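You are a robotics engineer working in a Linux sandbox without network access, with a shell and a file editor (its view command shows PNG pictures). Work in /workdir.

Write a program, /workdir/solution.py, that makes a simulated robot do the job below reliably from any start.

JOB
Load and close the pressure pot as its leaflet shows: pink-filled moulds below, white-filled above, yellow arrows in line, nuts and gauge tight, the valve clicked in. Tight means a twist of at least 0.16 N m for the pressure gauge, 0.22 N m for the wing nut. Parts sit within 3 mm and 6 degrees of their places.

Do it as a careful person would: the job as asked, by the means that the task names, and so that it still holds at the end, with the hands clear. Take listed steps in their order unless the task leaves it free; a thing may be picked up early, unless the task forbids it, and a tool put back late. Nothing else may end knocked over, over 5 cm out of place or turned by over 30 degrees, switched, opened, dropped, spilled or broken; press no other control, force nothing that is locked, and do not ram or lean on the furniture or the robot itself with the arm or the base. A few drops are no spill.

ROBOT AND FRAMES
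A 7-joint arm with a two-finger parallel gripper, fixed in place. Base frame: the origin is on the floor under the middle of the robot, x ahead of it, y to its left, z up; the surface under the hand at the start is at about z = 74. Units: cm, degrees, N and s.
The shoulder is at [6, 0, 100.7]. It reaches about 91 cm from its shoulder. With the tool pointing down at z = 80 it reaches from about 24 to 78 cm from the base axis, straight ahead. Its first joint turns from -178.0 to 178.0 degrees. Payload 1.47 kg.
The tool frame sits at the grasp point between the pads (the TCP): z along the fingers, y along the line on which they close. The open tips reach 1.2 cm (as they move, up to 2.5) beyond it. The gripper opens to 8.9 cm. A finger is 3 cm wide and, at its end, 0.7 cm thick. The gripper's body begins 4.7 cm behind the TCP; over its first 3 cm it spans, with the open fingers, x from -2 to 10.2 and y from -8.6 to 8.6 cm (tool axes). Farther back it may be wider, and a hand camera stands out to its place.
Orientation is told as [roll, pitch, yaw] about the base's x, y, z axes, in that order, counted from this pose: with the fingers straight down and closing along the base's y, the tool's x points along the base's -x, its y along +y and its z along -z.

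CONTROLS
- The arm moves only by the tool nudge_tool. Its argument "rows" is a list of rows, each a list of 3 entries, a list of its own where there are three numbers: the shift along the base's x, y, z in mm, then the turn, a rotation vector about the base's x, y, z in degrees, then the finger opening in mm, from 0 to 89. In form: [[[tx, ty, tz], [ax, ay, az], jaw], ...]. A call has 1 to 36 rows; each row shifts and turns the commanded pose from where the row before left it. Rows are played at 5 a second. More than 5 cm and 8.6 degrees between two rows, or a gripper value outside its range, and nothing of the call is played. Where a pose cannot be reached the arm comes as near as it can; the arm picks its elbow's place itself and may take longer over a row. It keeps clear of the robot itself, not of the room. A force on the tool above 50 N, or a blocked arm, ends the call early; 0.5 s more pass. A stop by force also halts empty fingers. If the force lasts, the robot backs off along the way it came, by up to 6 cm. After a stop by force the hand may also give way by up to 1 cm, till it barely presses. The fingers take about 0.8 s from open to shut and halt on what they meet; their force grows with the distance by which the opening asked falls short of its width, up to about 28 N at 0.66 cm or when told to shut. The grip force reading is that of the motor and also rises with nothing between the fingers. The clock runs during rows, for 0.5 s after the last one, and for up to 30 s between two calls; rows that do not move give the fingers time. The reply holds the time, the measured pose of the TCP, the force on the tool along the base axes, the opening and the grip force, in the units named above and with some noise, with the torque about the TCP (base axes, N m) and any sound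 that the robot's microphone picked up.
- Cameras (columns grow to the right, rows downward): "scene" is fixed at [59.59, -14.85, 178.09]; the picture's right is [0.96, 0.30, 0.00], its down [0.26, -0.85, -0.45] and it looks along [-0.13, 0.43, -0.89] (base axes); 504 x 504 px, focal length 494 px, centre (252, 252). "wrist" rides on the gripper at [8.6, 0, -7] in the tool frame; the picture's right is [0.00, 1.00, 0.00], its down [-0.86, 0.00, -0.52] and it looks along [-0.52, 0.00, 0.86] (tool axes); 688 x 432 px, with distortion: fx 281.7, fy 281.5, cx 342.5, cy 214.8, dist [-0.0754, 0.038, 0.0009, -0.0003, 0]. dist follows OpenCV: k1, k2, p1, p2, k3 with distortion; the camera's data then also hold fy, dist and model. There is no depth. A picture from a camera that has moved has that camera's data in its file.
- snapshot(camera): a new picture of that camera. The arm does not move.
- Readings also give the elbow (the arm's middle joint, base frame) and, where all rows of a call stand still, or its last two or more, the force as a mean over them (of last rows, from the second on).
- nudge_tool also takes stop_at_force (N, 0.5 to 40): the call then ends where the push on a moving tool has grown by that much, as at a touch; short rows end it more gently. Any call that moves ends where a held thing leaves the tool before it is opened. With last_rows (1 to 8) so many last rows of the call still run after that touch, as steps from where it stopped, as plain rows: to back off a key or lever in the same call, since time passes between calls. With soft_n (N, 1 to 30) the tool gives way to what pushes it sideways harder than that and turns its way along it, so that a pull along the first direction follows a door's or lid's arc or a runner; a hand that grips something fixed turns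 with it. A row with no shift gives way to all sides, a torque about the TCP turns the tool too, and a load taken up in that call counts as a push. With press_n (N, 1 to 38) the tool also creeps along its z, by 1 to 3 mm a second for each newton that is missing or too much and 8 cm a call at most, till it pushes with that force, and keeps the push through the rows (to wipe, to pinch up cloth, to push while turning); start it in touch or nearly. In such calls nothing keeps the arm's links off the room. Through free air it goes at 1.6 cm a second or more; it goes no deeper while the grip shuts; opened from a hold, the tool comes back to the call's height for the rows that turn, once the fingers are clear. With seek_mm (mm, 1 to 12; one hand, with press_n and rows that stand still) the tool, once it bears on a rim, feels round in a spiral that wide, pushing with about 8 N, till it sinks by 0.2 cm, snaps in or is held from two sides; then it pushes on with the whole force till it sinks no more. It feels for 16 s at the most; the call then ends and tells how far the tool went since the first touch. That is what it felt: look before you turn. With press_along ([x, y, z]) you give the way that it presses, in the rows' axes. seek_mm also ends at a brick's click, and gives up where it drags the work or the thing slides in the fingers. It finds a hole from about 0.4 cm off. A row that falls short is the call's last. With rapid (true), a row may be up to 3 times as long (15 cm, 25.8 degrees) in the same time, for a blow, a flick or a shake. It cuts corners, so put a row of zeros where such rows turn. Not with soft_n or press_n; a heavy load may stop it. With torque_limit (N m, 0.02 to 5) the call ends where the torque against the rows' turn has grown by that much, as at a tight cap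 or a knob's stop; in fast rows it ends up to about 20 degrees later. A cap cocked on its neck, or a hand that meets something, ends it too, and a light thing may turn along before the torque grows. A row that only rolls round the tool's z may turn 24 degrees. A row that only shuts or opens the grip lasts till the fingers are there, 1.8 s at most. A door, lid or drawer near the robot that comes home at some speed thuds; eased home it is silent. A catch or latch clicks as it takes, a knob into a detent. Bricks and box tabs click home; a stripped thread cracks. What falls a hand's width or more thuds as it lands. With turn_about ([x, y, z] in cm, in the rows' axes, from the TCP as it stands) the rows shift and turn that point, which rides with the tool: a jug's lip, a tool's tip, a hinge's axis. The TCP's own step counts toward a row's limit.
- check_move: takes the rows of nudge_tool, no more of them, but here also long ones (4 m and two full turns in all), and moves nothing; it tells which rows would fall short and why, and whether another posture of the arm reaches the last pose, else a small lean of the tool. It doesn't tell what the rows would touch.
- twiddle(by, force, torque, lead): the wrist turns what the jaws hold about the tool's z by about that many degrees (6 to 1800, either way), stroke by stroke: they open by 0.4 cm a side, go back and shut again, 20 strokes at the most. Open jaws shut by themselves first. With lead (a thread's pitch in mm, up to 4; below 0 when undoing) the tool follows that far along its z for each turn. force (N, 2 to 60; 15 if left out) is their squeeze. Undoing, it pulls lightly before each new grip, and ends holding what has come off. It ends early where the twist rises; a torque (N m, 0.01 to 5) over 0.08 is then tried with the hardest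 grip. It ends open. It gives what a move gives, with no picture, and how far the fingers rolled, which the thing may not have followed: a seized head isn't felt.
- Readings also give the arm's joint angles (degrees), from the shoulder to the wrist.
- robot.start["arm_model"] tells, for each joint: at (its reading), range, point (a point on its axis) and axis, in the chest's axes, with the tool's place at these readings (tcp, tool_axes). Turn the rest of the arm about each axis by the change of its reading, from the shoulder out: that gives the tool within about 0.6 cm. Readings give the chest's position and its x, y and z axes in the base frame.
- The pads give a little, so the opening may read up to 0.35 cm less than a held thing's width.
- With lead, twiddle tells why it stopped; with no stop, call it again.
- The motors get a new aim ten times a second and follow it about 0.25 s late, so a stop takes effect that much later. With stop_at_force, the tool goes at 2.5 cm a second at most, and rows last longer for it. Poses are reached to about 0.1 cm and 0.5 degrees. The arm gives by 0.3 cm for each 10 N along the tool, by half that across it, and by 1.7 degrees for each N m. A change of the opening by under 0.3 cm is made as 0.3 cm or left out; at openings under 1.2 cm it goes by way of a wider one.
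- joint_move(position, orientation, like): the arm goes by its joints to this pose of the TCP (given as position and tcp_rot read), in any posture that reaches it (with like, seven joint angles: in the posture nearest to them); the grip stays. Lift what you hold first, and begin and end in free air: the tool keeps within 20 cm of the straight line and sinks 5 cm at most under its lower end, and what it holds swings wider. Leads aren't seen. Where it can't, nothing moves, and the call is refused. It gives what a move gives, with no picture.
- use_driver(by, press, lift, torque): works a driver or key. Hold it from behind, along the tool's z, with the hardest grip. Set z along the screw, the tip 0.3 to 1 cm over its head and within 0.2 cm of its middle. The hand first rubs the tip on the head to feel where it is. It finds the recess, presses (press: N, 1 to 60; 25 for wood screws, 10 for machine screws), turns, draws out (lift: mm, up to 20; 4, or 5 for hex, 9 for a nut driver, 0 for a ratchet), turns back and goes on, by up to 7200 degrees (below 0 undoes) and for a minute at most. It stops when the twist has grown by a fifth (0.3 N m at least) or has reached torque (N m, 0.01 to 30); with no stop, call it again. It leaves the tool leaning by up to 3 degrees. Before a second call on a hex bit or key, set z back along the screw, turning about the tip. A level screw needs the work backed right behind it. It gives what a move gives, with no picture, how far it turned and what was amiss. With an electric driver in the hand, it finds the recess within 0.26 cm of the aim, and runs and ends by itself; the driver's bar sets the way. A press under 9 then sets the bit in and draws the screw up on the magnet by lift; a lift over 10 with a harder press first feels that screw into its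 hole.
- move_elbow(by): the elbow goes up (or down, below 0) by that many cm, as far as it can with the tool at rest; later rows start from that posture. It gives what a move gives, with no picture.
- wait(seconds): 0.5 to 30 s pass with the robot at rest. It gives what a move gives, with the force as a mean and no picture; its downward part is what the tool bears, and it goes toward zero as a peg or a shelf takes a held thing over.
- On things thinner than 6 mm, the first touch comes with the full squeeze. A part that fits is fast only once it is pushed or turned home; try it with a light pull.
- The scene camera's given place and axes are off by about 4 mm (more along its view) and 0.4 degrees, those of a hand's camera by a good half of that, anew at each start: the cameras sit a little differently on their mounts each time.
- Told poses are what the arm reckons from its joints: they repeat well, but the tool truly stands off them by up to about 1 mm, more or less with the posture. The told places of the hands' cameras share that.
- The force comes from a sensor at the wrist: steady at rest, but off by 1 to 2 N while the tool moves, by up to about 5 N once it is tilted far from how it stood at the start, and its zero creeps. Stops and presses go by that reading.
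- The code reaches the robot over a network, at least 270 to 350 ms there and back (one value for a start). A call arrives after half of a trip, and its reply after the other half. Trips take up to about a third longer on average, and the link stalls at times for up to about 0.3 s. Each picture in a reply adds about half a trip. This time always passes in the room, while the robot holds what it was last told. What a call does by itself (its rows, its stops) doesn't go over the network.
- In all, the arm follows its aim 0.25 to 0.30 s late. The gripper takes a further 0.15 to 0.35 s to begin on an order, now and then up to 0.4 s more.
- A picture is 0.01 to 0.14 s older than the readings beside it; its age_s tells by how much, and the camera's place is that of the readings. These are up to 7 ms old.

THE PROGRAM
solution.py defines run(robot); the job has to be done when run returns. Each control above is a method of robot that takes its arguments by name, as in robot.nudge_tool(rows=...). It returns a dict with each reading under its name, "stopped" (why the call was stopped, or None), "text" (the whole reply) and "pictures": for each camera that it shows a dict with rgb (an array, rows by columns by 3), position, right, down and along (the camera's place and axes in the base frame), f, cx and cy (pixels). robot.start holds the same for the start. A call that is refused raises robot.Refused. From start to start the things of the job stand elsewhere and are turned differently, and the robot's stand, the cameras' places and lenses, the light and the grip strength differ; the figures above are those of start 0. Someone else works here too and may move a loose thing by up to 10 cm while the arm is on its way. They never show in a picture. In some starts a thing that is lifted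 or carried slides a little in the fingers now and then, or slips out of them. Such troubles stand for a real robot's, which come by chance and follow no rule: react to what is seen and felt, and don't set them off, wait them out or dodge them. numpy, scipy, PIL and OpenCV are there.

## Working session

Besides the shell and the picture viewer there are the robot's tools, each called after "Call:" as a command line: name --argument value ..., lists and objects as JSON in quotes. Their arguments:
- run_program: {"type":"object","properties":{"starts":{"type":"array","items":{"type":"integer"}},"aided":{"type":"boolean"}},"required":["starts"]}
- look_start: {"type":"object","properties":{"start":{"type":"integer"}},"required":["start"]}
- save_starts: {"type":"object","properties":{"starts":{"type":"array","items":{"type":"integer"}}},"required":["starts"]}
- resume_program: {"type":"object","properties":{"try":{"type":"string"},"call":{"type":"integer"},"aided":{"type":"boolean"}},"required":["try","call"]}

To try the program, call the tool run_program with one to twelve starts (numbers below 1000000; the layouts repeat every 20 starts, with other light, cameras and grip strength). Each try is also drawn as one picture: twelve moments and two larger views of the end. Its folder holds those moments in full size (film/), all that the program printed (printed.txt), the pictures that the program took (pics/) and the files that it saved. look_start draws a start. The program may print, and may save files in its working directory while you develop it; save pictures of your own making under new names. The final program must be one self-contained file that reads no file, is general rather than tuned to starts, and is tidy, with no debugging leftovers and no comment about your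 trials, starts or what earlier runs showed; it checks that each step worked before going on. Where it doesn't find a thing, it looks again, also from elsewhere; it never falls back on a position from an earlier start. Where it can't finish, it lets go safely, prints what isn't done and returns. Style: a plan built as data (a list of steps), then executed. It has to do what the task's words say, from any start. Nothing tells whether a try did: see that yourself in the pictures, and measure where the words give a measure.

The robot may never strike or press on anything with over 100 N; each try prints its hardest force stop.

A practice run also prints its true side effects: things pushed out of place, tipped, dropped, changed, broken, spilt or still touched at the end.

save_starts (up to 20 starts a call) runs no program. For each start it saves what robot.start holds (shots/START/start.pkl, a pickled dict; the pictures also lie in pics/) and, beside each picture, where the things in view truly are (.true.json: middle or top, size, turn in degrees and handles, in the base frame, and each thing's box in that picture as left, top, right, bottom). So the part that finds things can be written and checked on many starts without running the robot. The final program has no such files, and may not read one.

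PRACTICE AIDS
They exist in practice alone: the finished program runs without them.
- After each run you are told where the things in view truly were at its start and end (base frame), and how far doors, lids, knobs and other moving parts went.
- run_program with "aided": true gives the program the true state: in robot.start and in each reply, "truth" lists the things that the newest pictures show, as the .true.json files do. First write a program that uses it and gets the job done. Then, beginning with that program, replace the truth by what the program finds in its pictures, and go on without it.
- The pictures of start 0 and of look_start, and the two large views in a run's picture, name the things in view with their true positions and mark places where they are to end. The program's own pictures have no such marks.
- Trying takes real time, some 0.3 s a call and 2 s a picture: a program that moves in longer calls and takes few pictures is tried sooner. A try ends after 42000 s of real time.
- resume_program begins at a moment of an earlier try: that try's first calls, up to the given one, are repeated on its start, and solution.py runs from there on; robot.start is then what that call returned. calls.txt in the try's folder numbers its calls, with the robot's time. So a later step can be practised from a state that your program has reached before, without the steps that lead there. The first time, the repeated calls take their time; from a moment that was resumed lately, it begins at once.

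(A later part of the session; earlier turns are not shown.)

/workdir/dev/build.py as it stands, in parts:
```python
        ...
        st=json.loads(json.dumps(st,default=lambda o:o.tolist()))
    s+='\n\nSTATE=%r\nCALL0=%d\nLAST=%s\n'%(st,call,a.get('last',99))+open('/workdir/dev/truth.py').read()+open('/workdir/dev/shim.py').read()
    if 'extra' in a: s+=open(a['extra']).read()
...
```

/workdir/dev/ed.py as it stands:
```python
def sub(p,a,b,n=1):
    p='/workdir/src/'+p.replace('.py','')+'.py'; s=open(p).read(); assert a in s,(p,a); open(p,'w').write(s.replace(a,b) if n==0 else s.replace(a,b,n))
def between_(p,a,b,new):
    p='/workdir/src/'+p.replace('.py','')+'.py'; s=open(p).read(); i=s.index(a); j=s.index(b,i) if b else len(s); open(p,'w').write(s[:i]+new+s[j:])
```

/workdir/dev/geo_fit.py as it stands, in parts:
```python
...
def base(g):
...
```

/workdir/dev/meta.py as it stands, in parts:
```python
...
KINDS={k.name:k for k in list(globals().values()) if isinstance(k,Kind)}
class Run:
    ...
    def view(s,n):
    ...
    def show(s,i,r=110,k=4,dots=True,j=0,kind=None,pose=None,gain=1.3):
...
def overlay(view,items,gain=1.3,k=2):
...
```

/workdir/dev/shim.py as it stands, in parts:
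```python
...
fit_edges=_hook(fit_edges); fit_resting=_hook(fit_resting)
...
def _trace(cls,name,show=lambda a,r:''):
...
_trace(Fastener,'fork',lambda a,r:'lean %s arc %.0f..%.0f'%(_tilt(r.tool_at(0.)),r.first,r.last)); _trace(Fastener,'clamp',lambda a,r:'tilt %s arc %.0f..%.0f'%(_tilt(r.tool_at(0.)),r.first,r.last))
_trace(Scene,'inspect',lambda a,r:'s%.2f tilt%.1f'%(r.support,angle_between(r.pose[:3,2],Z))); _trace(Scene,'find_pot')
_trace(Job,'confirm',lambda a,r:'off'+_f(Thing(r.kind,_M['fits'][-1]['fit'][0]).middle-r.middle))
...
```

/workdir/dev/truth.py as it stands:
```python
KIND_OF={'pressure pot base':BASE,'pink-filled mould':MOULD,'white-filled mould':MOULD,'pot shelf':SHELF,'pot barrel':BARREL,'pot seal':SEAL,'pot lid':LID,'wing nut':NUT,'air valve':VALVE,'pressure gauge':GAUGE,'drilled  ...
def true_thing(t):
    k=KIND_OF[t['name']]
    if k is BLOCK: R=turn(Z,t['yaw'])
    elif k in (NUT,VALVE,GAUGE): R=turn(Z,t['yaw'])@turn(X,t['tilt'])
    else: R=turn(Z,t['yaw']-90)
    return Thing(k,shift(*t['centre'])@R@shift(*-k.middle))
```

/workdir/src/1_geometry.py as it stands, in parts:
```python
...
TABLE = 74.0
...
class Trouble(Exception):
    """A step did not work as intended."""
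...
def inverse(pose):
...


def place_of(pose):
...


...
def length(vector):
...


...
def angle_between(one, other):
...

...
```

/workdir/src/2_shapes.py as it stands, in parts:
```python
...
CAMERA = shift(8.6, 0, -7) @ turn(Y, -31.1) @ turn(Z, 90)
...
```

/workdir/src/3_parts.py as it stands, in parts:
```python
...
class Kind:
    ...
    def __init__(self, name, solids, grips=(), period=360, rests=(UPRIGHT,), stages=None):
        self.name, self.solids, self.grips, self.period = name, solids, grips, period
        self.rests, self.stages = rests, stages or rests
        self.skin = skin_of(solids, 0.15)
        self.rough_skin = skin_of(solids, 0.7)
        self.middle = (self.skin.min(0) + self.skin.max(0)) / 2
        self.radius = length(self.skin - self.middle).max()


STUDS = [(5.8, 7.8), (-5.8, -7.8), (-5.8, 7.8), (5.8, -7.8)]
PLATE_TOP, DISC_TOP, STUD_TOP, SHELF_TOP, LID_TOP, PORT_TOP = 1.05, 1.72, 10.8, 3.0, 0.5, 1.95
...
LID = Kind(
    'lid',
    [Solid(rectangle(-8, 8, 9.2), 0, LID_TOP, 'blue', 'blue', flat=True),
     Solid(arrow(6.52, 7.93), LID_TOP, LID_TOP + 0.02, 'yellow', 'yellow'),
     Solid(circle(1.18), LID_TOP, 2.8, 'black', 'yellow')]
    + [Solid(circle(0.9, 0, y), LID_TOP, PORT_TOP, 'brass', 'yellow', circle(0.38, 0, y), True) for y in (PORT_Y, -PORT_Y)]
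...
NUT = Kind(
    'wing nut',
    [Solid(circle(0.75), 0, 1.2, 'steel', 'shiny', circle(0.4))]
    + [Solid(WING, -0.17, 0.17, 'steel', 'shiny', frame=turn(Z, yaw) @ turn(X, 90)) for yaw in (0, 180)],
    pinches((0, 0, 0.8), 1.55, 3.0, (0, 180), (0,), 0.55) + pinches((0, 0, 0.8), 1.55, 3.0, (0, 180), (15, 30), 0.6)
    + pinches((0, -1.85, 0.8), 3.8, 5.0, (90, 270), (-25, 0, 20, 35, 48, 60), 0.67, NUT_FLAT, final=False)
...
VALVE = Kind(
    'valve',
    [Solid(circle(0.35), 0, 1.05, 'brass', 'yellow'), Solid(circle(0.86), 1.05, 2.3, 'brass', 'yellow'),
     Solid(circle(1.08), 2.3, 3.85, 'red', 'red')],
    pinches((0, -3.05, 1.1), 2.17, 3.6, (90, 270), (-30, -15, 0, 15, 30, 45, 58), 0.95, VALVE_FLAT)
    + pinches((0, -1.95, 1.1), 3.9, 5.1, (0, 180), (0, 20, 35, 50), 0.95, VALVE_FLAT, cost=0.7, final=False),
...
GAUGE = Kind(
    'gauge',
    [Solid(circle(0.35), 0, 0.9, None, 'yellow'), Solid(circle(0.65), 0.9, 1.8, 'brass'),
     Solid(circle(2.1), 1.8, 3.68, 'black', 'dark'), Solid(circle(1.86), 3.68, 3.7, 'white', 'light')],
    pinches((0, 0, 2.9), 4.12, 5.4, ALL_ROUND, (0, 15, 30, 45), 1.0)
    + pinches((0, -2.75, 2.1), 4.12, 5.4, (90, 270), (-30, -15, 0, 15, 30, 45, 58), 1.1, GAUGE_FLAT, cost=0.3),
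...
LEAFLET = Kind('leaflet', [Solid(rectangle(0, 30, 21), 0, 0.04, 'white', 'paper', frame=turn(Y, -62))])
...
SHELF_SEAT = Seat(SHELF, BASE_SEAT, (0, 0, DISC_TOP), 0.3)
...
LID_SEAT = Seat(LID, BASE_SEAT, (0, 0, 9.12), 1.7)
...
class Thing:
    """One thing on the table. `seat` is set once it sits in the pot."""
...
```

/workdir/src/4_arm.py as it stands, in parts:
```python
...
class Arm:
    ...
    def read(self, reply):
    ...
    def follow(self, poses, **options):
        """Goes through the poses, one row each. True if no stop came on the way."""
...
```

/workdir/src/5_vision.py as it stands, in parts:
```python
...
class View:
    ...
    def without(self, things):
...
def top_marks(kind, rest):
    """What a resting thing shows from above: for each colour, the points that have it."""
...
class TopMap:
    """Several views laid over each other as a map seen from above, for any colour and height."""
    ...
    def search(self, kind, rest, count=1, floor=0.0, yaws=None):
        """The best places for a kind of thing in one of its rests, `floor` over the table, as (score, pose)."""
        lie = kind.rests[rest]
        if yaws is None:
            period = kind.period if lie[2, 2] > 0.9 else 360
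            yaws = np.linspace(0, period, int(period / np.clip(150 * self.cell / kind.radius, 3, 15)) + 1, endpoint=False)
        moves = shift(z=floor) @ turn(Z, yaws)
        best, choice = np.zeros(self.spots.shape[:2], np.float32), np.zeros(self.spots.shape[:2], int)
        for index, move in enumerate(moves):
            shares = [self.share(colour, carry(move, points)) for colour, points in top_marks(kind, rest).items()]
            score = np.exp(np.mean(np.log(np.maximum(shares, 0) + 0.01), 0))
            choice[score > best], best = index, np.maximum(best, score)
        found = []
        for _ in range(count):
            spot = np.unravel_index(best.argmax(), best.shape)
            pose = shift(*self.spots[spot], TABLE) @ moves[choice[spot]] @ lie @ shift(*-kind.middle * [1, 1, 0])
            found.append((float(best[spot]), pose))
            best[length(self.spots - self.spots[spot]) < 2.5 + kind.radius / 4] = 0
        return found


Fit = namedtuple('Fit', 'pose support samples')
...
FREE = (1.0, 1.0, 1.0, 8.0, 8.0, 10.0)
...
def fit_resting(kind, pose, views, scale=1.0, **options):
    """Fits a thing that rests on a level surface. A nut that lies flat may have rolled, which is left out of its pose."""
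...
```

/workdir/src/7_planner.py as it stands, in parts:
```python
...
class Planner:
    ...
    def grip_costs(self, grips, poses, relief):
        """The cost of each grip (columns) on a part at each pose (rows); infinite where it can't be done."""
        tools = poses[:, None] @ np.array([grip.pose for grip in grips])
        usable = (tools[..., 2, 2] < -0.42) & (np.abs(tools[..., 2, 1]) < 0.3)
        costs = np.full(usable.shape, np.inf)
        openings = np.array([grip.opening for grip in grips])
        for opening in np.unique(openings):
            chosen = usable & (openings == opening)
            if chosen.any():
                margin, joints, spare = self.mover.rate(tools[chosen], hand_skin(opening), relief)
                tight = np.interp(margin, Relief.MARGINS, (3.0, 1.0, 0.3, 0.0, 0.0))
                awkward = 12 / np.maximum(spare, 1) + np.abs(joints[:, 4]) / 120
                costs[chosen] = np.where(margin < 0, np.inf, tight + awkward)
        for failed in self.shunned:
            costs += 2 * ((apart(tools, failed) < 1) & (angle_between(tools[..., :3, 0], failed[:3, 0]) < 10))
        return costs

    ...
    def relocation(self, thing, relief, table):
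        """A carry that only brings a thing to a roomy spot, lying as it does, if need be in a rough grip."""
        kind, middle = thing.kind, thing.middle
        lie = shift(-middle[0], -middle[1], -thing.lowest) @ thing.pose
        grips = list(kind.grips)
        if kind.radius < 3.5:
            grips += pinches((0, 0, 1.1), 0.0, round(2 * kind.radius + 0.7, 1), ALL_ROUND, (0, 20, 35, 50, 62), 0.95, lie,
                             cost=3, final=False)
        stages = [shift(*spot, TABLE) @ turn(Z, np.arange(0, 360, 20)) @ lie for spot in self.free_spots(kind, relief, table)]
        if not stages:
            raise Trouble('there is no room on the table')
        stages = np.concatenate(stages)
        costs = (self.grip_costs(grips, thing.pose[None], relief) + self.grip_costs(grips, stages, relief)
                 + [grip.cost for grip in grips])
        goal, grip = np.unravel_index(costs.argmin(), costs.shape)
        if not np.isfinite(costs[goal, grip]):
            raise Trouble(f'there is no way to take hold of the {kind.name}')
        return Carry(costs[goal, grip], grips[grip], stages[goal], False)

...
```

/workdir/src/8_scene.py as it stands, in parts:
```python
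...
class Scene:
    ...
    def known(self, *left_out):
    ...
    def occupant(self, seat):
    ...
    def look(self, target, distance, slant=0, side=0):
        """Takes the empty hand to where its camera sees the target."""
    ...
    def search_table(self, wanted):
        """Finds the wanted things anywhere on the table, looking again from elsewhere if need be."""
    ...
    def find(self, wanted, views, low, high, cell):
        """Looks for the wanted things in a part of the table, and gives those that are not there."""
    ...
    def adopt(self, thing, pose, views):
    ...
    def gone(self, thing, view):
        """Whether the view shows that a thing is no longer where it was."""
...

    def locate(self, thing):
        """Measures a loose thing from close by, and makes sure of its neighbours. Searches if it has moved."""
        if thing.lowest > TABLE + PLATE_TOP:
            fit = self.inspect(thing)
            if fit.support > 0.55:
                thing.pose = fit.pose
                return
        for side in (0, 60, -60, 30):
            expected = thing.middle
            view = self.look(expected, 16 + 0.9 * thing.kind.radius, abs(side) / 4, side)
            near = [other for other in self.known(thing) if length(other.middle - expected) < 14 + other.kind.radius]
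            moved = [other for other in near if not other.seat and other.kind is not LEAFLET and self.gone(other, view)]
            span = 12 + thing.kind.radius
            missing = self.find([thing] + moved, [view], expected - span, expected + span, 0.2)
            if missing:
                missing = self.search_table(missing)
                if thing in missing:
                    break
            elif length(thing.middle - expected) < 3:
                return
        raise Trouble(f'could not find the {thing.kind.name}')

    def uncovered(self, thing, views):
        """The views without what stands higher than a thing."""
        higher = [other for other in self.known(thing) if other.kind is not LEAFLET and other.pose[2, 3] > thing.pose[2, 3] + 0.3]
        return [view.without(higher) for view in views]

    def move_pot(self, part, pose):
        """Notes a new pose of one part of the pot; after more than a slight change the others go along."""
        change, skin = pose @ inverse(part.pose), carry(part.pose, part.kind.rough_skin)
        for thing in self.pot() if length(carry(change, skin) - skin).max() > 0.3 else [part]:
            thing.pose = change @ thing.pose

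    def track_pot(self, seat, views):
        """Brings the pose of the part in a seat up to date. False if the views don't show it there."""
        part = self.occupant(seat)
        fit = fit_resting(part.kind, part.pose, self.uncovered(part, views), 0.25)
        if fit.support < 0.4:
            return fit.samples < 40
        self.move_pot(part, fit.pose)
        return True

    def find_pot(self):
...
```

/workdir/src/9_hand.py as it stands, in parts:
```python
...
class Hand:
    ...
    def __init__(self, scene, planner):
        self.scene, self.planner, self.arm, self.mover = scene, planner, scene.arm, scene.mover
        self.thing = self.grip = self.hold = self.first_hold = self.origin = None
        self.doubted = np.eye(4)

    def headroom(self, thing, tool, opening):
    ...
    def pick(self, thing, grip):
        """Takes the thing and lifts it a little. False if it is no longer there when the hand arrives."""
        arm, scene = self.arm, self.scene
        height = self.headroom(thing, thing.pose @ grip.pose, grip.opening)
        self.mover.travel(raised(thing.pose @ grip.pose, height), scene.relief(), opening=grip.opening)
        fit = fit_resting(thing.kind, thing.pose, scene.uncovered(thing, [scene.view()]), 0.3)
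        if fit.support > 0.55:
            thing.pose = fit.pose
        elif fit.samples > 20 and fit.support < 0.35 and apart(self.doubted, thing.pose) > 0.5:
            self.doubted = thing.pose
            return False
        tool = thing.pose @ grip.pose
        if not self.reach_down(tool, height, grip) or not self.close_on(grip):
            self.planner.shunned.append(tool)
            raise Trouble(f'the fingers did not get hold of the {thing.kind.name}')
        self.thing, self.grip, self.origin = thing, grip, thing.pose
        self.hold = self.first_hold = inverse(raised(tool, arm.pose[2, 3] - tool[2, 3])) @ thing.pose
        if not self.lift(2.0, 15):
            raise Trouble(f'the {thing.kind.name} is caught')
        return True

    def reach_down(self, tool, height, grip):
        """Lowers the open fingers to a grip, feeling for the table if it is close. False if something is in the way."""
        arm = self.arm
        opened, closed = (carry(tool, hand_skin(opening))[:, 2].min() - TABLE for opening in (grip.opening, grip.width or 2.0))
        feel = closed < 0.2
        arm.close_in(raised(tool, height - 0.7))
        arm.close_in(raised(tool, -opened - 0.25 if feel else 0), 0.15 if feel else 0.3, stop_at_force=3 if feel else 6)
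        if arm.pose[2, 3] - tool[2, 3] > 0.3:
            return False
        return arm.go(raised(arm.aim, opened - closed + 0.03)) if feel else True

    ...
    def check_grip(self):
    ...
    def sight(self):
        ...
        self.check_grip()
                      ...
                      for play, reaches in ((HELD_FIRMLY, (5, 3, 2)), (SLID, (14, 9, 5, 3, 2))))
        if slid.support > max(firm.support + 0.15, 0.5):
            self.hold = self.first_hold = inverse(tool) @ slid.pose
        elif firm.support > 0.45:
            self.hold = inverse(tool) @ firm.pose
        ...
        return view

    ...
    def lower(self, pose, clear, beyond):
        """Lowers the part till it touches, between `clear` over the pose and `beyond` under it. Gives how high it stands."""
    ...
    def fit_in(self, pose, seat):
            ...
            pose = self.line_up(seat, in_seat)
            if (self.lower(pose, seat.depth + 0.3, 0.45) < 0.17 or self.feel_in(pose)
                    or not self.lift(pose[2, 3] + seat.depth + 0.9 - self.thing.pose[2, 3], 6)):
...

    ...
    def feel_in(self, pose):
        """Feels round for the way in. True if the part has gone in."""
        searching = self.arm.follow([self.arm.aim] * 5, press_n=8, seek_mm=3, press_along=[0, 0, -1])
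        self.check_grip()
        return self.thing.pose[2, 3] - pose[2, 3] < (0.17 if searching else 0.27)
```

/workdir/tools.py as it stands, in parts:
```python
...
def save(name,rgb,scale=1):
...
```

```bash
cd /workdir; dev/lg 019 19 21 | grep -v "fit#\|^ > screw" | cut -c1-100 | sed 's/ = //' | tr '\n' '|' | sed 's/|fork/\nfork/g; s/|STEP/\nSTEP/g'; echo; dev/lg 019 22 22 | head -60
```

```text
STEP 19 snug the nuts up crosswise call 792 t0 cpu0
fork lean 0 arc 350..610|sight_nut True z85.01 yaw22 err(-.13 .08 .11 -.46) true z84.9 yaw-158|stroke 92° T0.01|stroke 88° T0.01|screw False 2080
fork lean 0 arc 340..600|sight_nut True z84.98 yaw-158 err(-.09 -.02 .08 .56) true z84.9 yaw21|stroke 82° T0.01|stroke 98° T0.01|screw False 2080
fork lean 0 arc 350..610|sight_nut True z84.93 yaw-178 err(-.09 .01 .03 -.45) true z84.9 yaw2|stroke 72° T0.01|stroke 108° T-.00|screw False 2080
fork lean 0 arc 340..600|sight_nut True z84.99 yaw34 err(-.10 .03 .09 -.37) true z84.9 yaw-146|stroke 94° T0.00|stroke 86° T0.01|screw False 2080
fork lean 0 arc 350..610|sight_nut True z84.91 yaw-158 err(-.15 .08 .11 -.68) true z84.8 yaw23|stroke 92° T0.03|stroke 33° T0.16|screw True 2184
fork lean 0 arc 340..600|sight_nut True z84.97 yaw23 err(-.11 -.05 .17 .86) true z84.8 yaw-158|stroke 83° T0.11|stroke 40° T0.24|screw True 2161
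fork lean 0 arc 350..610|sight_nut True z84.94 yaw1 err(-.12 .04 .14 .18) true z84.8 yaw-179|stroke 71° T0.01|stroke 38° T0.16|screw True 2168
fork lean 0 arc 340..600|sight_nut True z84.94 yaw-146 err(-.08 .01 .14 .21) true z84.8 yaw34|stroke 94° T0.01|stroke 13° T0.18|screw True 2174
STEP 20 tighten the nuts crosswise call 968 t1993 cpu4
fork lean 0 arc 350..610|sight_nut True z85.04 yaw98 err(-.04 0 .24 .50) true z84.8 yaw-83|stroke 24° T0.38|screw True 2186
fork lean 0 arc 340..600|sight_nut True z84.90 yaw-59 err(-.08 -.02 .10 -.45) true z84.8 yaw121|stroke 40° T0.37|screw True 2180
fork lean 0 arc 350..610|sight_nut True z84.98 yaw-87 err(-.12 .01 .18 .64) true z84.8 yaw92|stroke 31° T0.35|screw True 2178
fork lean 0 arc 340..600|sight_nut True z84.87 yaw129 err(.01 .03 .07 2.39) true z84.8 yaw-53|stroke 41° T0.39|screw True 2194
STEP 21 go over the nuts once more call 1089 t2140 cpu6
fork lean 0 arc 350..610|sight_nut True z84.89 yaw95 err(-.06 .01 .09 0) true z84.8 yaw-85|stroke 23° T0.35|screw True 2189
fork lean 0 arc 340..600|sight_nut True z84.82 yaw-78 err(.04 .01 .02 -.43) true z84.8 yaw102|stroke 23° T0.36|screw True 2182
fork lean 0 arc 350..610|sight_nut True z84.90 yaw-97 err(-.15 .02 .10 .94) true z84.8 yaw82|stroke 25° T0.43|screw True 2182
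fork lean 0 arc 340..600|sight_nut True z84.91 yaw110 err(.05 -.03 .11 .08) true z84.8 yaw-70|stroke 24° T0.35|screw True 2197|
STEP 22 put the valve in its port call 1176 t2255 cpu7
 = locate (17.88 52.05 75.10) pink0.00 err(-.02 -.05 0 0)
 = next_carry cost5.0 w2.2 final1 tilt 30>60
  fit#16 pick valve [1186] s0.72 n126 d(.05 .04 0) (0 0 .1) err(.03 -.01 0 0)
 > fit_in valve
  fit#17 sight valve [1193] s0.43 n94 d(0 .02 0) (0 -.1 -.2) err(.02 -.03 .05 0)
  fit#18 sight valve [1193] s0.55 n96 d(.04 .01 -.28) (.5 2.3 -.4) err(.06 -.04 -.23 0)
  fit#19 sight valve [1197] s0.52 n95 d(.01 0 -.01) (.1 0 0) err(-.02 0 -.01 0)
  fit#20 sight valve [1197] s0.58 n96 d(-.10 .19 .02) (-1.3 -.9 0) err(-.13 .18 .02 0)
  fit#21 track_pot lid [1197] s0.39 n177 d(.11 -.07 0) (0 0 -2.0) err(.08 -.06 -.03 -1.68)
!! TROUBLE the pot has moved
 > put_back
 > set_down
 = lower -.00
 > find_pot
  fit#22 track_pot lid [1210, 1212] s0.99 n496 d(-.08 .01 0) (0 0 -.1) err(-.11 .02 -.03 .23)
 = locate (17.92 52.13 75.10) pink0.00 err(-.08 .03 0 0)
 = next_carry cost5.3 w2.2 final1 tilt 30>60
  fit#23 pick valve [1220] s1.00 n92 d(.01 .04 0) (0 0 .1) err(-.07 .07 0 0)
 > fit_in valve
  fit#24 sight valve [1227] s0.80 n40 d(-.01 .01 0) (0 .1 .1) err(-.07 .04 .05 0)
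  fit#25 sight valve [1227] s0.79 n42 d(-.06 .03 -.01) (.2 .6 .2) err(-.13 .05 .04 0)
  fit#26 sight valve [1231] s0.49 n40 d(-.03 .03 -.06) (-.9 -.9 0) err(-.10 -.02 -.08 0)
  fit#27 sight valve [1231] s0.83 n59 d(-.16 .19 -.40) (10.3 10.2 .1) err(-.23 .13 -.42 0)
  fit#28 track_pot lid [1231] s0.94 n63 d(-.04 .05 0) (0 0 -.2) err(-.14 .07 -.03 .05)
  fit#29 sight valve [1233] s0.43 n59 d(0 .01 -.03) (-.2 -.2 0) err(-.10 .11 -.48 0)
  fit#30 sight valve [1233] s0.41 n89 d(.16 -.18 -.57) (18.4 18.5 0) err(.06 -.08 -1.02 0)
  fit#31 track_pot lid [1233] s0.99 n66 d(0 .03 0) (0 0 0) err(-.15 .09 -.03 .06)
 = lower .15
  fit#32 track_pot lid [1242, 1244] s0.86 n378 d(.04 -.06 0) (0 0 .2) err(-.11 .03 -.03 .24)
  fit#33 inspect valve [1242, 1244] s0.36 n185 d(.05 0 -.71) (-.6 .4 .6) err(2.97 2.71 .96 0)
 = inspect s0.36 tilt0.7
!! TROUBLE the valve does not sit in its place
 > put_back
 > find_pot
  fit#34 track_pot lid [1247, 1249] s0.99 n402 d(-.01 -.01 0) (0 0 0) err(-.12 .03 -.03 .24)
  fit#35 inspect valve [1251, 1253] s0.34 n179 d(.01 0 -.03) (-2.7 2.3 -.9) err(2.98 2.70 .93 0)
 = inspect s0.34 tilt4.2
 = search_table missing ['valve']
!! TROUBLE could not find the valve
 > put_back
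 > find_pot
  fit#37 track_pot lid [1294, 1296] s0.99 n401 d(0 0 0) (0 0 0) err(-.12 .03 -.03 .25)
  fit#38 inspect valve [1298, 1300] s0.35 n179 d(.07 -.02 -.02) (-.8 6.8 -.5) err(3.04 2.69 .94 0)
 = inspect s0.35 tilt7.2
 = search_table missing ['valve']
!! TROUBLE could not find the valve
 > put_back
 > find_pot
  fit#40 track_pot lid [1341, 1343] s0.99 n404 d(0 .01 0) (0 0 0) err(-.12 .04 -.03 .22)
  fit#41 inspect valve [1345, 1347] s0.36 n180 d(.08 -.04 -.05) (.1 8.6 -.3) err(3.05 2.66 .92 0)
 = inspect s0.36 tilt8.9
 = search_table missing ['valve']
!! TROUBLE could not find the valve
 > put_back
 > find_pot
  fit#43 track_pot lid [1388, 1390] s0.99 n401 d(.01 -.01 0) (0 0 0) err(-.11 .03 -.03 .22)
Stopped: could not find the valve. Not done: put the valve in its port; press the valve till it clicks; put the gauge in its port; screw the gauge tight; take the hand away
```

```bash
cd /workdir; cat <<'E' | dev/v
exec(open('/workdir/dev/meta.py').read())
R=Run('019')
a=overlay(R.view(1197),[(LID,R.fits[21]['fit'][0]),(VALVE,R.fits[19]['fit'][0])],k=1)
b=overlay(R.view(1231),[(LID,R.fits[28]['fit'][0]),(VALVE,R.fits[26]['fit'][0])],k=1)
ims=[R.show(i,r=172,k=4) for i in (19,24,26,27)]
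T.save('a.png',np.vstack([np.hstack([a,b]),np.hstack(ims)]))
E
```

```text
(no output)
```

View /workdir/view/a.png

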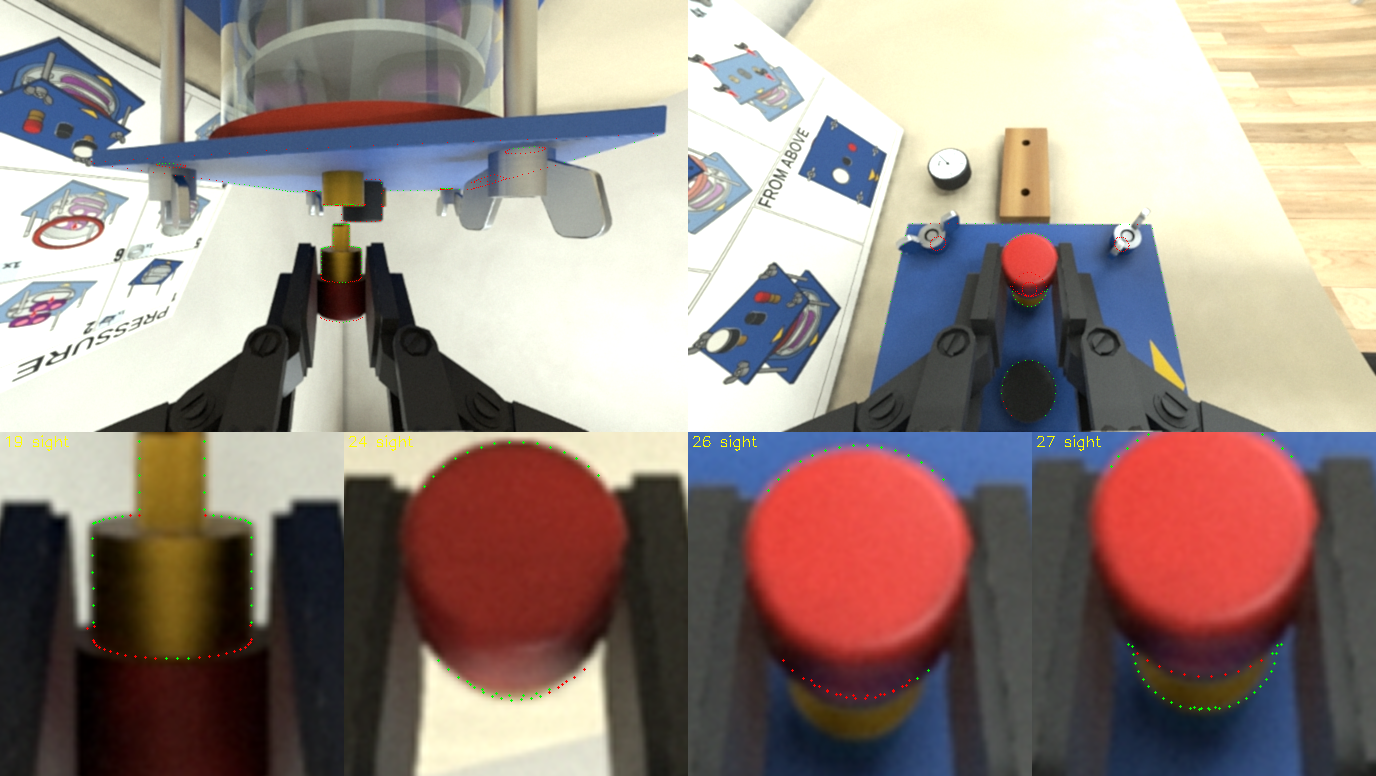

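```bash
cd /workdir; cat <<'E' | python3 -
exec(open('/workdir/dev/ed.py').read())
sub('7_planner',"""                costs[chosen] = np.where(margin < 0, np.inf, tight + awkward)
""","""                costs[chosen] = np.where(margin < 0, np.inf, tight + awkward)
        tilt, slant = angle_between(tools[..., :3, 2], -Z), angle_between(place_of(tools @ CAMERA - tools), Z)
        costs += np.maximum(tilt - 45, 0) / 15 + np.maximum(slant - 70, 0) / 15
""")
sub('9_hand',"        self.doubted = np.eye(4)\n","        self.slid, self.doubted = False, np.eye(4)\n")
sub('9_hand',"self.thing, self.grip, self.origin = thing, grip, thing.pose","self.thing, self.grip, self.origin, self.slid = thing, grip, thing.pose, False")
sub('9_hand',"""        if slid.support > max(firm.support + 0.15, 0.5):
            self.hold = self.first_hold = inverse(tool) @ slid.pose
""","""        if firm.support < 0.4 and slid.support > max(firm.support + 0.2, 0.5):
            self.hold = self.first_hold = inverse(tool) @ slid.pose
            self.slid = True
""")
sub('9_hand',"self.lower(pose, seat.depth + 0.3, 0.45) < 0.17 or self.feel_in(pose)","self.lower(pose, seat.depth + 0.3, 0.45) < 0.17 and not self.slid or self.feel_in(pose)")
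between_('9_hand',"        searching = self.arm.follow(",None,'''        self.arm.follow([self.arm.aim] * 5, press_n=8, seek_mm=3, press_along=[0, 0, -1])
        self.check_grip()
        height = self.thing.pose[2, 3] - pose[2, 3]
        return height < 0.27 if 'sank' in (self.arm.stopped or '') else height < 0.17 and not self.thing.kind.small


''')
sub('9_hand',"self.reach_down(tool, height, grip)","self.reach_down(tool, height, grip, thing.lowest)")
sub('9_hand',"def reach_down(self, tool, height, grip):","def reach_down(self, tool, height, grip, floor):")
sub('9_hand',"feeling for the table if","feeling for the floor if")
sub('9_hand',"[:, 2].min() - TABLE for opening","[:, 2].min() - floor for opening")
sub('3_parts',"        self.radius = length(self.skin - self.middle).max()\n","        self.radius = length(self.skin - self.middle).max()\n        self.small = self.radius < 3.5\n")
sub('7_planner',"if kind.radius < 3.5:","if kind.small:")
sub('5_vision',"for colour, points in top_marks(kind, rest).items()]","for colour, points in top_marks(kind, rest).items()\n                      if colour != 'table' or floor == 0]")
sub('8_scene',"""        if fit.support < 0.4:
            return fit.samples < 40
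        self.move_pot(part, fit.pose)
        return True
""","""        if fit.support > 0.45:
            self.move_pot(part, fit.pose)
        return fit.support > 0.27 or fit.samples < 40
""")
between_('8_scene',"    def locate(","    def uncovered(",'''    def locate(self, thing):
        """Measures a loose thing from close by, and makes sure of its neighbours. Searches if it has moved."""
        over_pot = not thing.seat and length((thing.middle - self.base.middle)[:2]) < 10
        if over_pot and self.search_pot(thing):
            return
        for side in (0, 60, -60, 30):
            expected = thing.middle
            view = self.look(expected, 16 + 0.9 * thing.kind.radius, abs(side) / 4, side)
            near = [other for other in self.known(thing) if length(other.middle - expected) < 14 + other.kind.radius]
            moved = [other for other in near if not other.seat and other.kind is not LEAFLET and self.gone(other, view)]
            span = 12 + thing.kind.radius
            missing = self.find([thing] + moved, [view], expected - span, expected + span, 0.2)
            if missing:
                missing = self.search_table(missing)
                if thing in missing:
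                    break
            elif length(thing.middle - expected) < 3:
                return
        if thing.seat or not self.search_pot(thing):
            raise Trouble(f'could not find the {thing.kind.name}')

    def search_pot(self, thing):
        """Looks for a loose thing on the pot: lying on one of its levels, or askew where it was last seen."""
        kind, middle = thing.kind, place_of(self.base.pose)
        floors = [PLATE_TOP, DISC_TOP] + [self.occupant(seat).pose[2, 3] + top - TABLE for seat, top in
                                          ((SHELF_SEAT, SHELF_TOP), (LID_SEAT, LID_TOP)) if self.occupant(seat)]
        twins = [other for other in self.known(thing) if other.kind is kind]
        views = [self.look(middle + floors[-1] * Z, 24, 20, side).without(twins) for side in (-60, 60)]
        top = TopMap(views, middle - 12, middle + 12, 0.2)
        fits = [fit_resting(kind, pose, views) for floor in floors for rest in range(len(kind.rests))
                for score, pose in top.search(kind, rest, 2, floor) if score > 0.15]
        if thing.lowest > TABLE + PLATE_TOP:
            fits.append(fit_edges(kind, thing.pose, views, FREE))
        best = max(fits, key=lambda fit: fit.support * min(fit.samples / 100, 1), default=Fit(None, 0, 0))
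        if best.support * min(best.samples / 100, 1) < 0.55:
            return False
        self.adopt(thing, best.pose, views)
        return True

''')
p='/workdir/dev/shim.py'; s=open(p).read()
s=s.replace("_trace(Scene,'find_pot')","_trace(Scene,'find_pot'); _trace(Scene,'search_pot',lambda a,r:str(r))")
open(p,'w').write(s)
E
cat dev/plan.py | head -40; cat <<'E' | dev/v
exec(open('/workdir/dev/meta.py').read())
R=Run('019'); import time
# on-pot search with the pictures of the fallen valve
views=[R.view(n) for n in (1247,1249)]
things=[Thing(KINDS[k],p) for k,p,s,pk in R.M['end']]; middle=place_of(things[0].pose); t=time.time()
top=TopMap(views,middle-12,middle+12,.2)
for kind in (VALVE,NUT,GAUGE):
  vs=[v.without([x for x in things if x.kind is kind and kind is NUT]) for v in views]; top=TopMap(vs,middle-12,middle+12,.2)
  for floor in (1.05,1.72,4.72,9.55):
    for rest in range(len(kind.rests)):
      for sc,pose in top.search(kind,rest,2,floor):
        if sc>.15:
          f=fit_resting(kind,pose,vs)
          if f.support>.3: print(kind.name,floor,rest,round(sc,2),round(f.support,2),f.samples,Thing(kind,f.pose).middle.round(1))
print(time.time()-t)
E
```

```text
exec(open('dev/truth.py').read())
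import os
class FA: pass
def layout(s):
    TH=[true_thing(t) for t in T.truth(s)]
    base=[t for t in TH if t.kind is BASE][0]
    if os.path.exists(f'dev/leaf{s}.pkl'): lp=pickle.load(open(f'dev/leaf{s}.pkl','rb'))
    else:
        az=45 if heading(base.middle-[6,0,0])>30 else 0; lp=shift(*place_of(base.pose))@turn(Z,az)@shift(15,0,0)
    return TH+[Thing(LEAFLET,lp)],base
SE=[(MOULD,(3.3,0,1.72)),(MOULD,(-3.3,0,1.72)),(SHELF,(0,0,1.72)),(MOULD,(3.3,0,4.72)),(MOULD,(-3.3,0,4.72)),(BARREL,(0,0,1.15)),(SEAL,(0,0,7.95)),(LID,(0,0,9.05))]+[(NUT,(x,y,10.4)) for x,y in STUDS]+[(VALVE,(0,4.6,10.4)),(GAUGE,(0,-4.6,10.4))]
for s in STARTS:
    t0=time.time(); a=FA(); a.chain=Chain(T.load(s)); pl=Planner(Mover(a)); TH,base=layout(s)
    P=np.vstack([carry(t.pose,t.kind.rough_skin) for t in TH]); table=cv2.convexHull(P[P[:,2]<76,:2].astype(np.float32)); out=[]
    for k,p in SE:
        t=[t for t in TH if t.kind is k and not t.seat][0]; rel=Relief([o for o in TH if o is not t]); o=k.name[0]
        for i in range(5):
            c=pl.next_carry(t,base.pose@shift(*p)@turn(Z,np.arange(0,360,15 if k is NUT else k.period or 15)),rel,table)
            if i==0: o+='%.0f'%c.cost if np.isfinite(c.cost) else '!!!'
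            if not np.isfinite(c.cost): break
            tl=[angle_between((q@c.grip.pose)[:3,2],-Z) for q in (t.pose,c.goal)]
            if max(tl)>1 or i or not c.final: o+=':%.0f'%tl[0]+('>%.0f'%tl[1] if abs(tl[0]-tl[1])>3 else '')
            t.pose=c.goal
            if c.final: break
        t.pose=base.pose@shift(p[0],p[1],p[2]-(.8 if k is NUT else 0)); t.seat=1; out.append(o)
    print(s,'%.0fs'%(time.time()-t0),' '.join(out))
valve 1.72 0 0.48 0.31 246 [44.5 32.5 76.8]
valve 4.72 0 0.39 0.38 252 [45.9 32.6 79.8]
valve 9.55 0 0.74 0.84 245 [46.8 33.7 84.6]
wing nut 1.05 0 0.77 0.35 450 [58.4 50.7 76.1]
wing nut 1.05 0 0.44 0.36 450 [38.1 33.5 76.1]
wing nut 1.05 1 0.51 0.37 444 [58.3 50.1 75.8]
wing nut 1.05 1 0.35 0.33 438 [43.8 40.1 75.8]
wing nut 1.05 2 0.5 0.47 476 [58.2 50.8 75.8]
wing nut 1.05 2 0.37 0.48 465 [44.1 40.9 75.8]
wing nut 1.72 0 0.81 0.33 450 [58.1 50.7 76.8]
wing nut 1.72 0 0.44 0.44 446 [37.9 33.9 76.8]
wing nut 1.72 1 0.62 0.36 441 [58.3 49.7 76.5]
wing nut 1.72 2 0.6 0.46 476 [57.9 50.8 76.4]
wing nut 1.72 2 0.36 0.34 465 [44.4 40.7 76.4]
wing nut 4.72 0 1.0 0.31 445 [57.5 49.8 79.8]
wing nut 4.72 1 0.86 0.37 443 [57.4 49.3 79.5]
wing nut 4.72 1 0.57 0.46 470 [58.6 49.2 79.5]
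wing nut 4.72 2 0.54 0.38 468 [58.2 49.5 79.4]
wing nut 9.55 0 0.84 0.34 448 [57.2 47.7 84.6]
wing nut 9.55 1 0.93 0.37 473 [55.8 49.9 84.3]
wing nut 9.55 1 0.79 0.32 439 [56.5 49.7 84.3]
wing nut 9.55 2 0.7 0.31 465 [56.6 50.2 84.3]
7.155824661254883
```

```bash
cd /workdir; cat <<'E' | python3 -
exec(open('/workdir/dev/ed.py').read())
sub('8_scene',"""        twins = [other for other in self.known(thing) if other.kind is kind]
        views = [self.look(middle + floors[-1] * Z, 24, 20, side).without(twins) for side in (-60, 60)]""","""        others = [other for other in self.known(thing) if other.kind is kind or not other.seat]
        views = [self.look(middle + floors[-1] * Z, 24, 20, side).without(others) for side in (-60, 60)]""")
sub('8_scene',"best.samples / 100, 1) < 0.55","best.samples / 100, 1) < 0.6")
E
( (echo "STARTS=range(0,10)"; cat dev/plan.py) | dev/v > /tmp/p1 2>&1 & (echo "STARTS=range(10,20)"; cat dev/plan.py) | dev/v > /tmp/p2 2>&1; wait ); cat /tmp/p1 /tmp/p2 | cut -c1-200; python3 dev/build.py from=019_start9:22
```

```text
0 8s m7 m7 s3 m7 m7 b4 s5 l3 w14:0:60>30:15 w14:20:60>30:0 w14:0:60>30:0 w4:20:60>30:0 v7:46 g4
1 6s m7 m7 s3 m7 m7 b4 s4 l4 w11:60>30:0 w13:0:60>30:0 w14:0:60>30:0 w13:0:60>30:0 v7:46 g4
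2 5s m7 m6 s4 m7 m7 b4 s4 l3 w14:0:60>30:0 w10:60>30:0 w18:50:60>30:0 w14:0:60>30:0 v7:31>60 g4:30
3 5s m7 m6 s3 m7 m7 b4 s4 l3 w14:0:60>30:0 w12:60>30:0 w16:10:60>30:0 w11:60>30:0 v8:46 g4
4 4s m7 m7 s3 m7 m7 b4 s5 l4 w11:60>30:0 w10:60>30:0 w12:60>30:0 w11:60>30:0 v8:31>60 g4
5 6s m7 m7 s3 m7 m7 b4 s4 l3 w14:0:60>30:0 w14:0:60>30:0 w11:60>30:0 w12:60>30:0 v7:31>60 g4
6 8s m7 m7 s3 m7 m8 b4 s4 l3 w10:60>30:0 w15:20:60>30:0 w15:0:60>30:0 w14:0:60>30:0 v5:20:31>60 g4
7 6s m7 m7 s3 m7 m7 b4 s4 l3 w14:0:60>30:15 w10:60>30:0 w14:0:60>30:15 w11:60>30:0 v7:31>60 g4:30
8 6s m7 m6 s3 m7 m7 b4 s4 l3 w11:60>30:0 w14:0:60>30:15 w11:60>30:0 w14:0:60>30:15 v11:20:30>60 g4
Traceback (most recent call last):
  File "/tmp/v_5295.py", line 22, in <module>
    c=pl.next_carry(t,base.pose@shift(*p)@turn(Z,np.arange(0,360,15 if k is NUT else k.period or 15)),rel,table)
  File "/workdir/src/7_planner.py", line 89, in next_carry
    return self.relocation(thing, relief, table)
           ~~~~~~~~~~~~~~~^^^^^^^^^^^^^^^^^^^^^^
  File "/workdir/src/7_planner.py", line 67, in relocation
    raise Trouble(f'there is no way to take hold of the {kind.name}')
src.Trouble: there is no way to take hold of the valve
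10 7s m7 m6 s3 m7 m7 b4 s4 l3 w14:0:60>30:0 w14:0:60>30:0 w15:20:60>30:0 w14:0:60>30:0 v12:35:45 g4
11 6s m7 m7 s3 m7 m7 b4 s5 l3 w14:0:60>30:0 w11:60>30:0 w11:60>30:0 w14:0:60>30:0 v7:31>60 g5:30
12 6s m7 m6 s3 m7 m8 b4 s4 l3 w14:0:60>30:0 w14:0:60>30:0 w14:0:60>30:0 w14:0:60>30:0 v8:31>60 g4
13 9s m7 m13:20:0 s3 m7 m7 b4 s4 l3 w11:60>30:0 w15:0:60>30:15 w4:20:60>30:15 w14:0:60>30:0 v7:46 g11:2:30>60
14 6s m6 m6 s3 m7 m7 b4 s4 l3 w11:60>30:0 w14:0:60>30:0 w15:20:60>30:0 w13:0:60>30:0 v7:46 g4:30
15 6s m7 m6 s3 m7 m7 b4 s4 l3 w14:0:60>30:0 w15:20:60>30:0 w11:60>30:0 w14:20:60>30:0 v11:20:45 g4
16 6s m7 m7 s3 m7 m7 b4 s4 l3 w10:60>30:0 w14:0:60>30:15 w14:0:60>30:0 w15:0:60>30:0 v8:31>60 g4
17 5s m7 m8 s3 m7 m7 b4 s6:20 l4 w12:60>30:0 w14:0:60>30:0 w12:60>30:0 w12:60>30:0 v7:31>60 g4
18 5s m6 m7 s4 m7 m7 b4 s4 l3 w11:60>30:0 w11:60>30:0 w14:0:60>30:0 w11:60>30:0 v7:46 g4
19 5s m7 m7 s3 m7 m7 b4 s4 l3 w14:0:60>30:0 w10:60>30:0 w14:0:60>30:0 w10:60>30:0 v8:46 g4
resume 019_start9 call 1176
```

```bash
cd /workdir; python3 dev/build.py from=017_start9:19
```

```text
resume 017_start9 call 792
```

Call:
resume_program --try "017_start9" --call 792 --aided true

```text
start 9: the program ran to its end; ended at 2616 s after 517 calls; force stops 1, the hardest at 50 N; side effects: none; picture: runs/020_start9/film.png
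truly, at the start (base frame, cm): pressure pot base middle [46.3, 39.2, 79.4], turned -45.0 degrees; pot shelf middle [21.1, 44.1, 76.9], turned -45.0 degrees; pink-filled mould middle [27.8, 28.2, 74.8], turned 145.0 degrees; pink-filled mould middle [40.7, 25.2, 74.8], turned -49.0 degrees; white-filled mould middle [33.2, 19.8, 74.8], turned 47.0 degrees; white-filled mould middle [33.6, 32.4, 74.8], turned -42.0 degrees; pot barrel middle [34.7, 55.2, 77.7], turned 50.0 degrees; pot seal middle [5.8, 65.4, 74.5], turned -26.0 degrees; pot lid middle [50.5, 11.1, 75.4], turned -45.0 degrees; pressure gauge middle [66.0, 32.0, 75.8], turned 135.0 degrees; air valve middle [49.9, 52.3, 75.1], turned 171.0 degrees; wing nut middle [68.7, 16.3, 74.8], turned -24.0 degrees; wing nut middle [78.5, 12.9, 74.8], turned -77.0 degrees; wing nut middle [62.7, -3.7, 74.8], turned 61.0 degrees; wing nut middle [84.7, 30.3, 74.8], turned -8.0 degrees
truly, at the end (base frame, cm): pressure pot base middle [46.2, 39.2, 79.4], turned -45.0 degrees; pot shelf middle [46.7, 39.6, 78.7], turned -45.0 degrees; pink-filled mould middle [44.3, 37.3, 76.6], turned 135.0 degrees; pot barrel middle [46.7, 39.7, 78.9], turned -9.0 degrees; pot seal middle [46.7, 39.7, 82.5], turned -160.0 degrees; pot lid middle [46.6, 39.6, 84.5], turned -45.0 degrees; pressure gauge middle [43.4, 42.8, 86.1], turned 173.0 degrees; air valve middle [49.9, 36.4, 85.9], turned -68.0 degrees; wing nut middle [48.1, 30.0, 84.8], turned -88.0 degrees; wing nut middle [56.3, 38.2, 84.8], turned 78.0 degrees; wing nut middle [37.0, 41.0, 84.8], turned -70.0 degrees; wing nut middle [45.2, 49.2, 84.8], turned 101.0 degrees; pressure pot leaflet middle [68.8, 53.3, 87.3], turned -44.0 degrees; drilled block middle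 [61.2, 25.8, 74.9], turned -45.0 degrees
The pressure pot is loaded and closed. ['23:the valve did not click', '23:the valve did not click', '23:the valve did not click', '23:the valve did not click']
```

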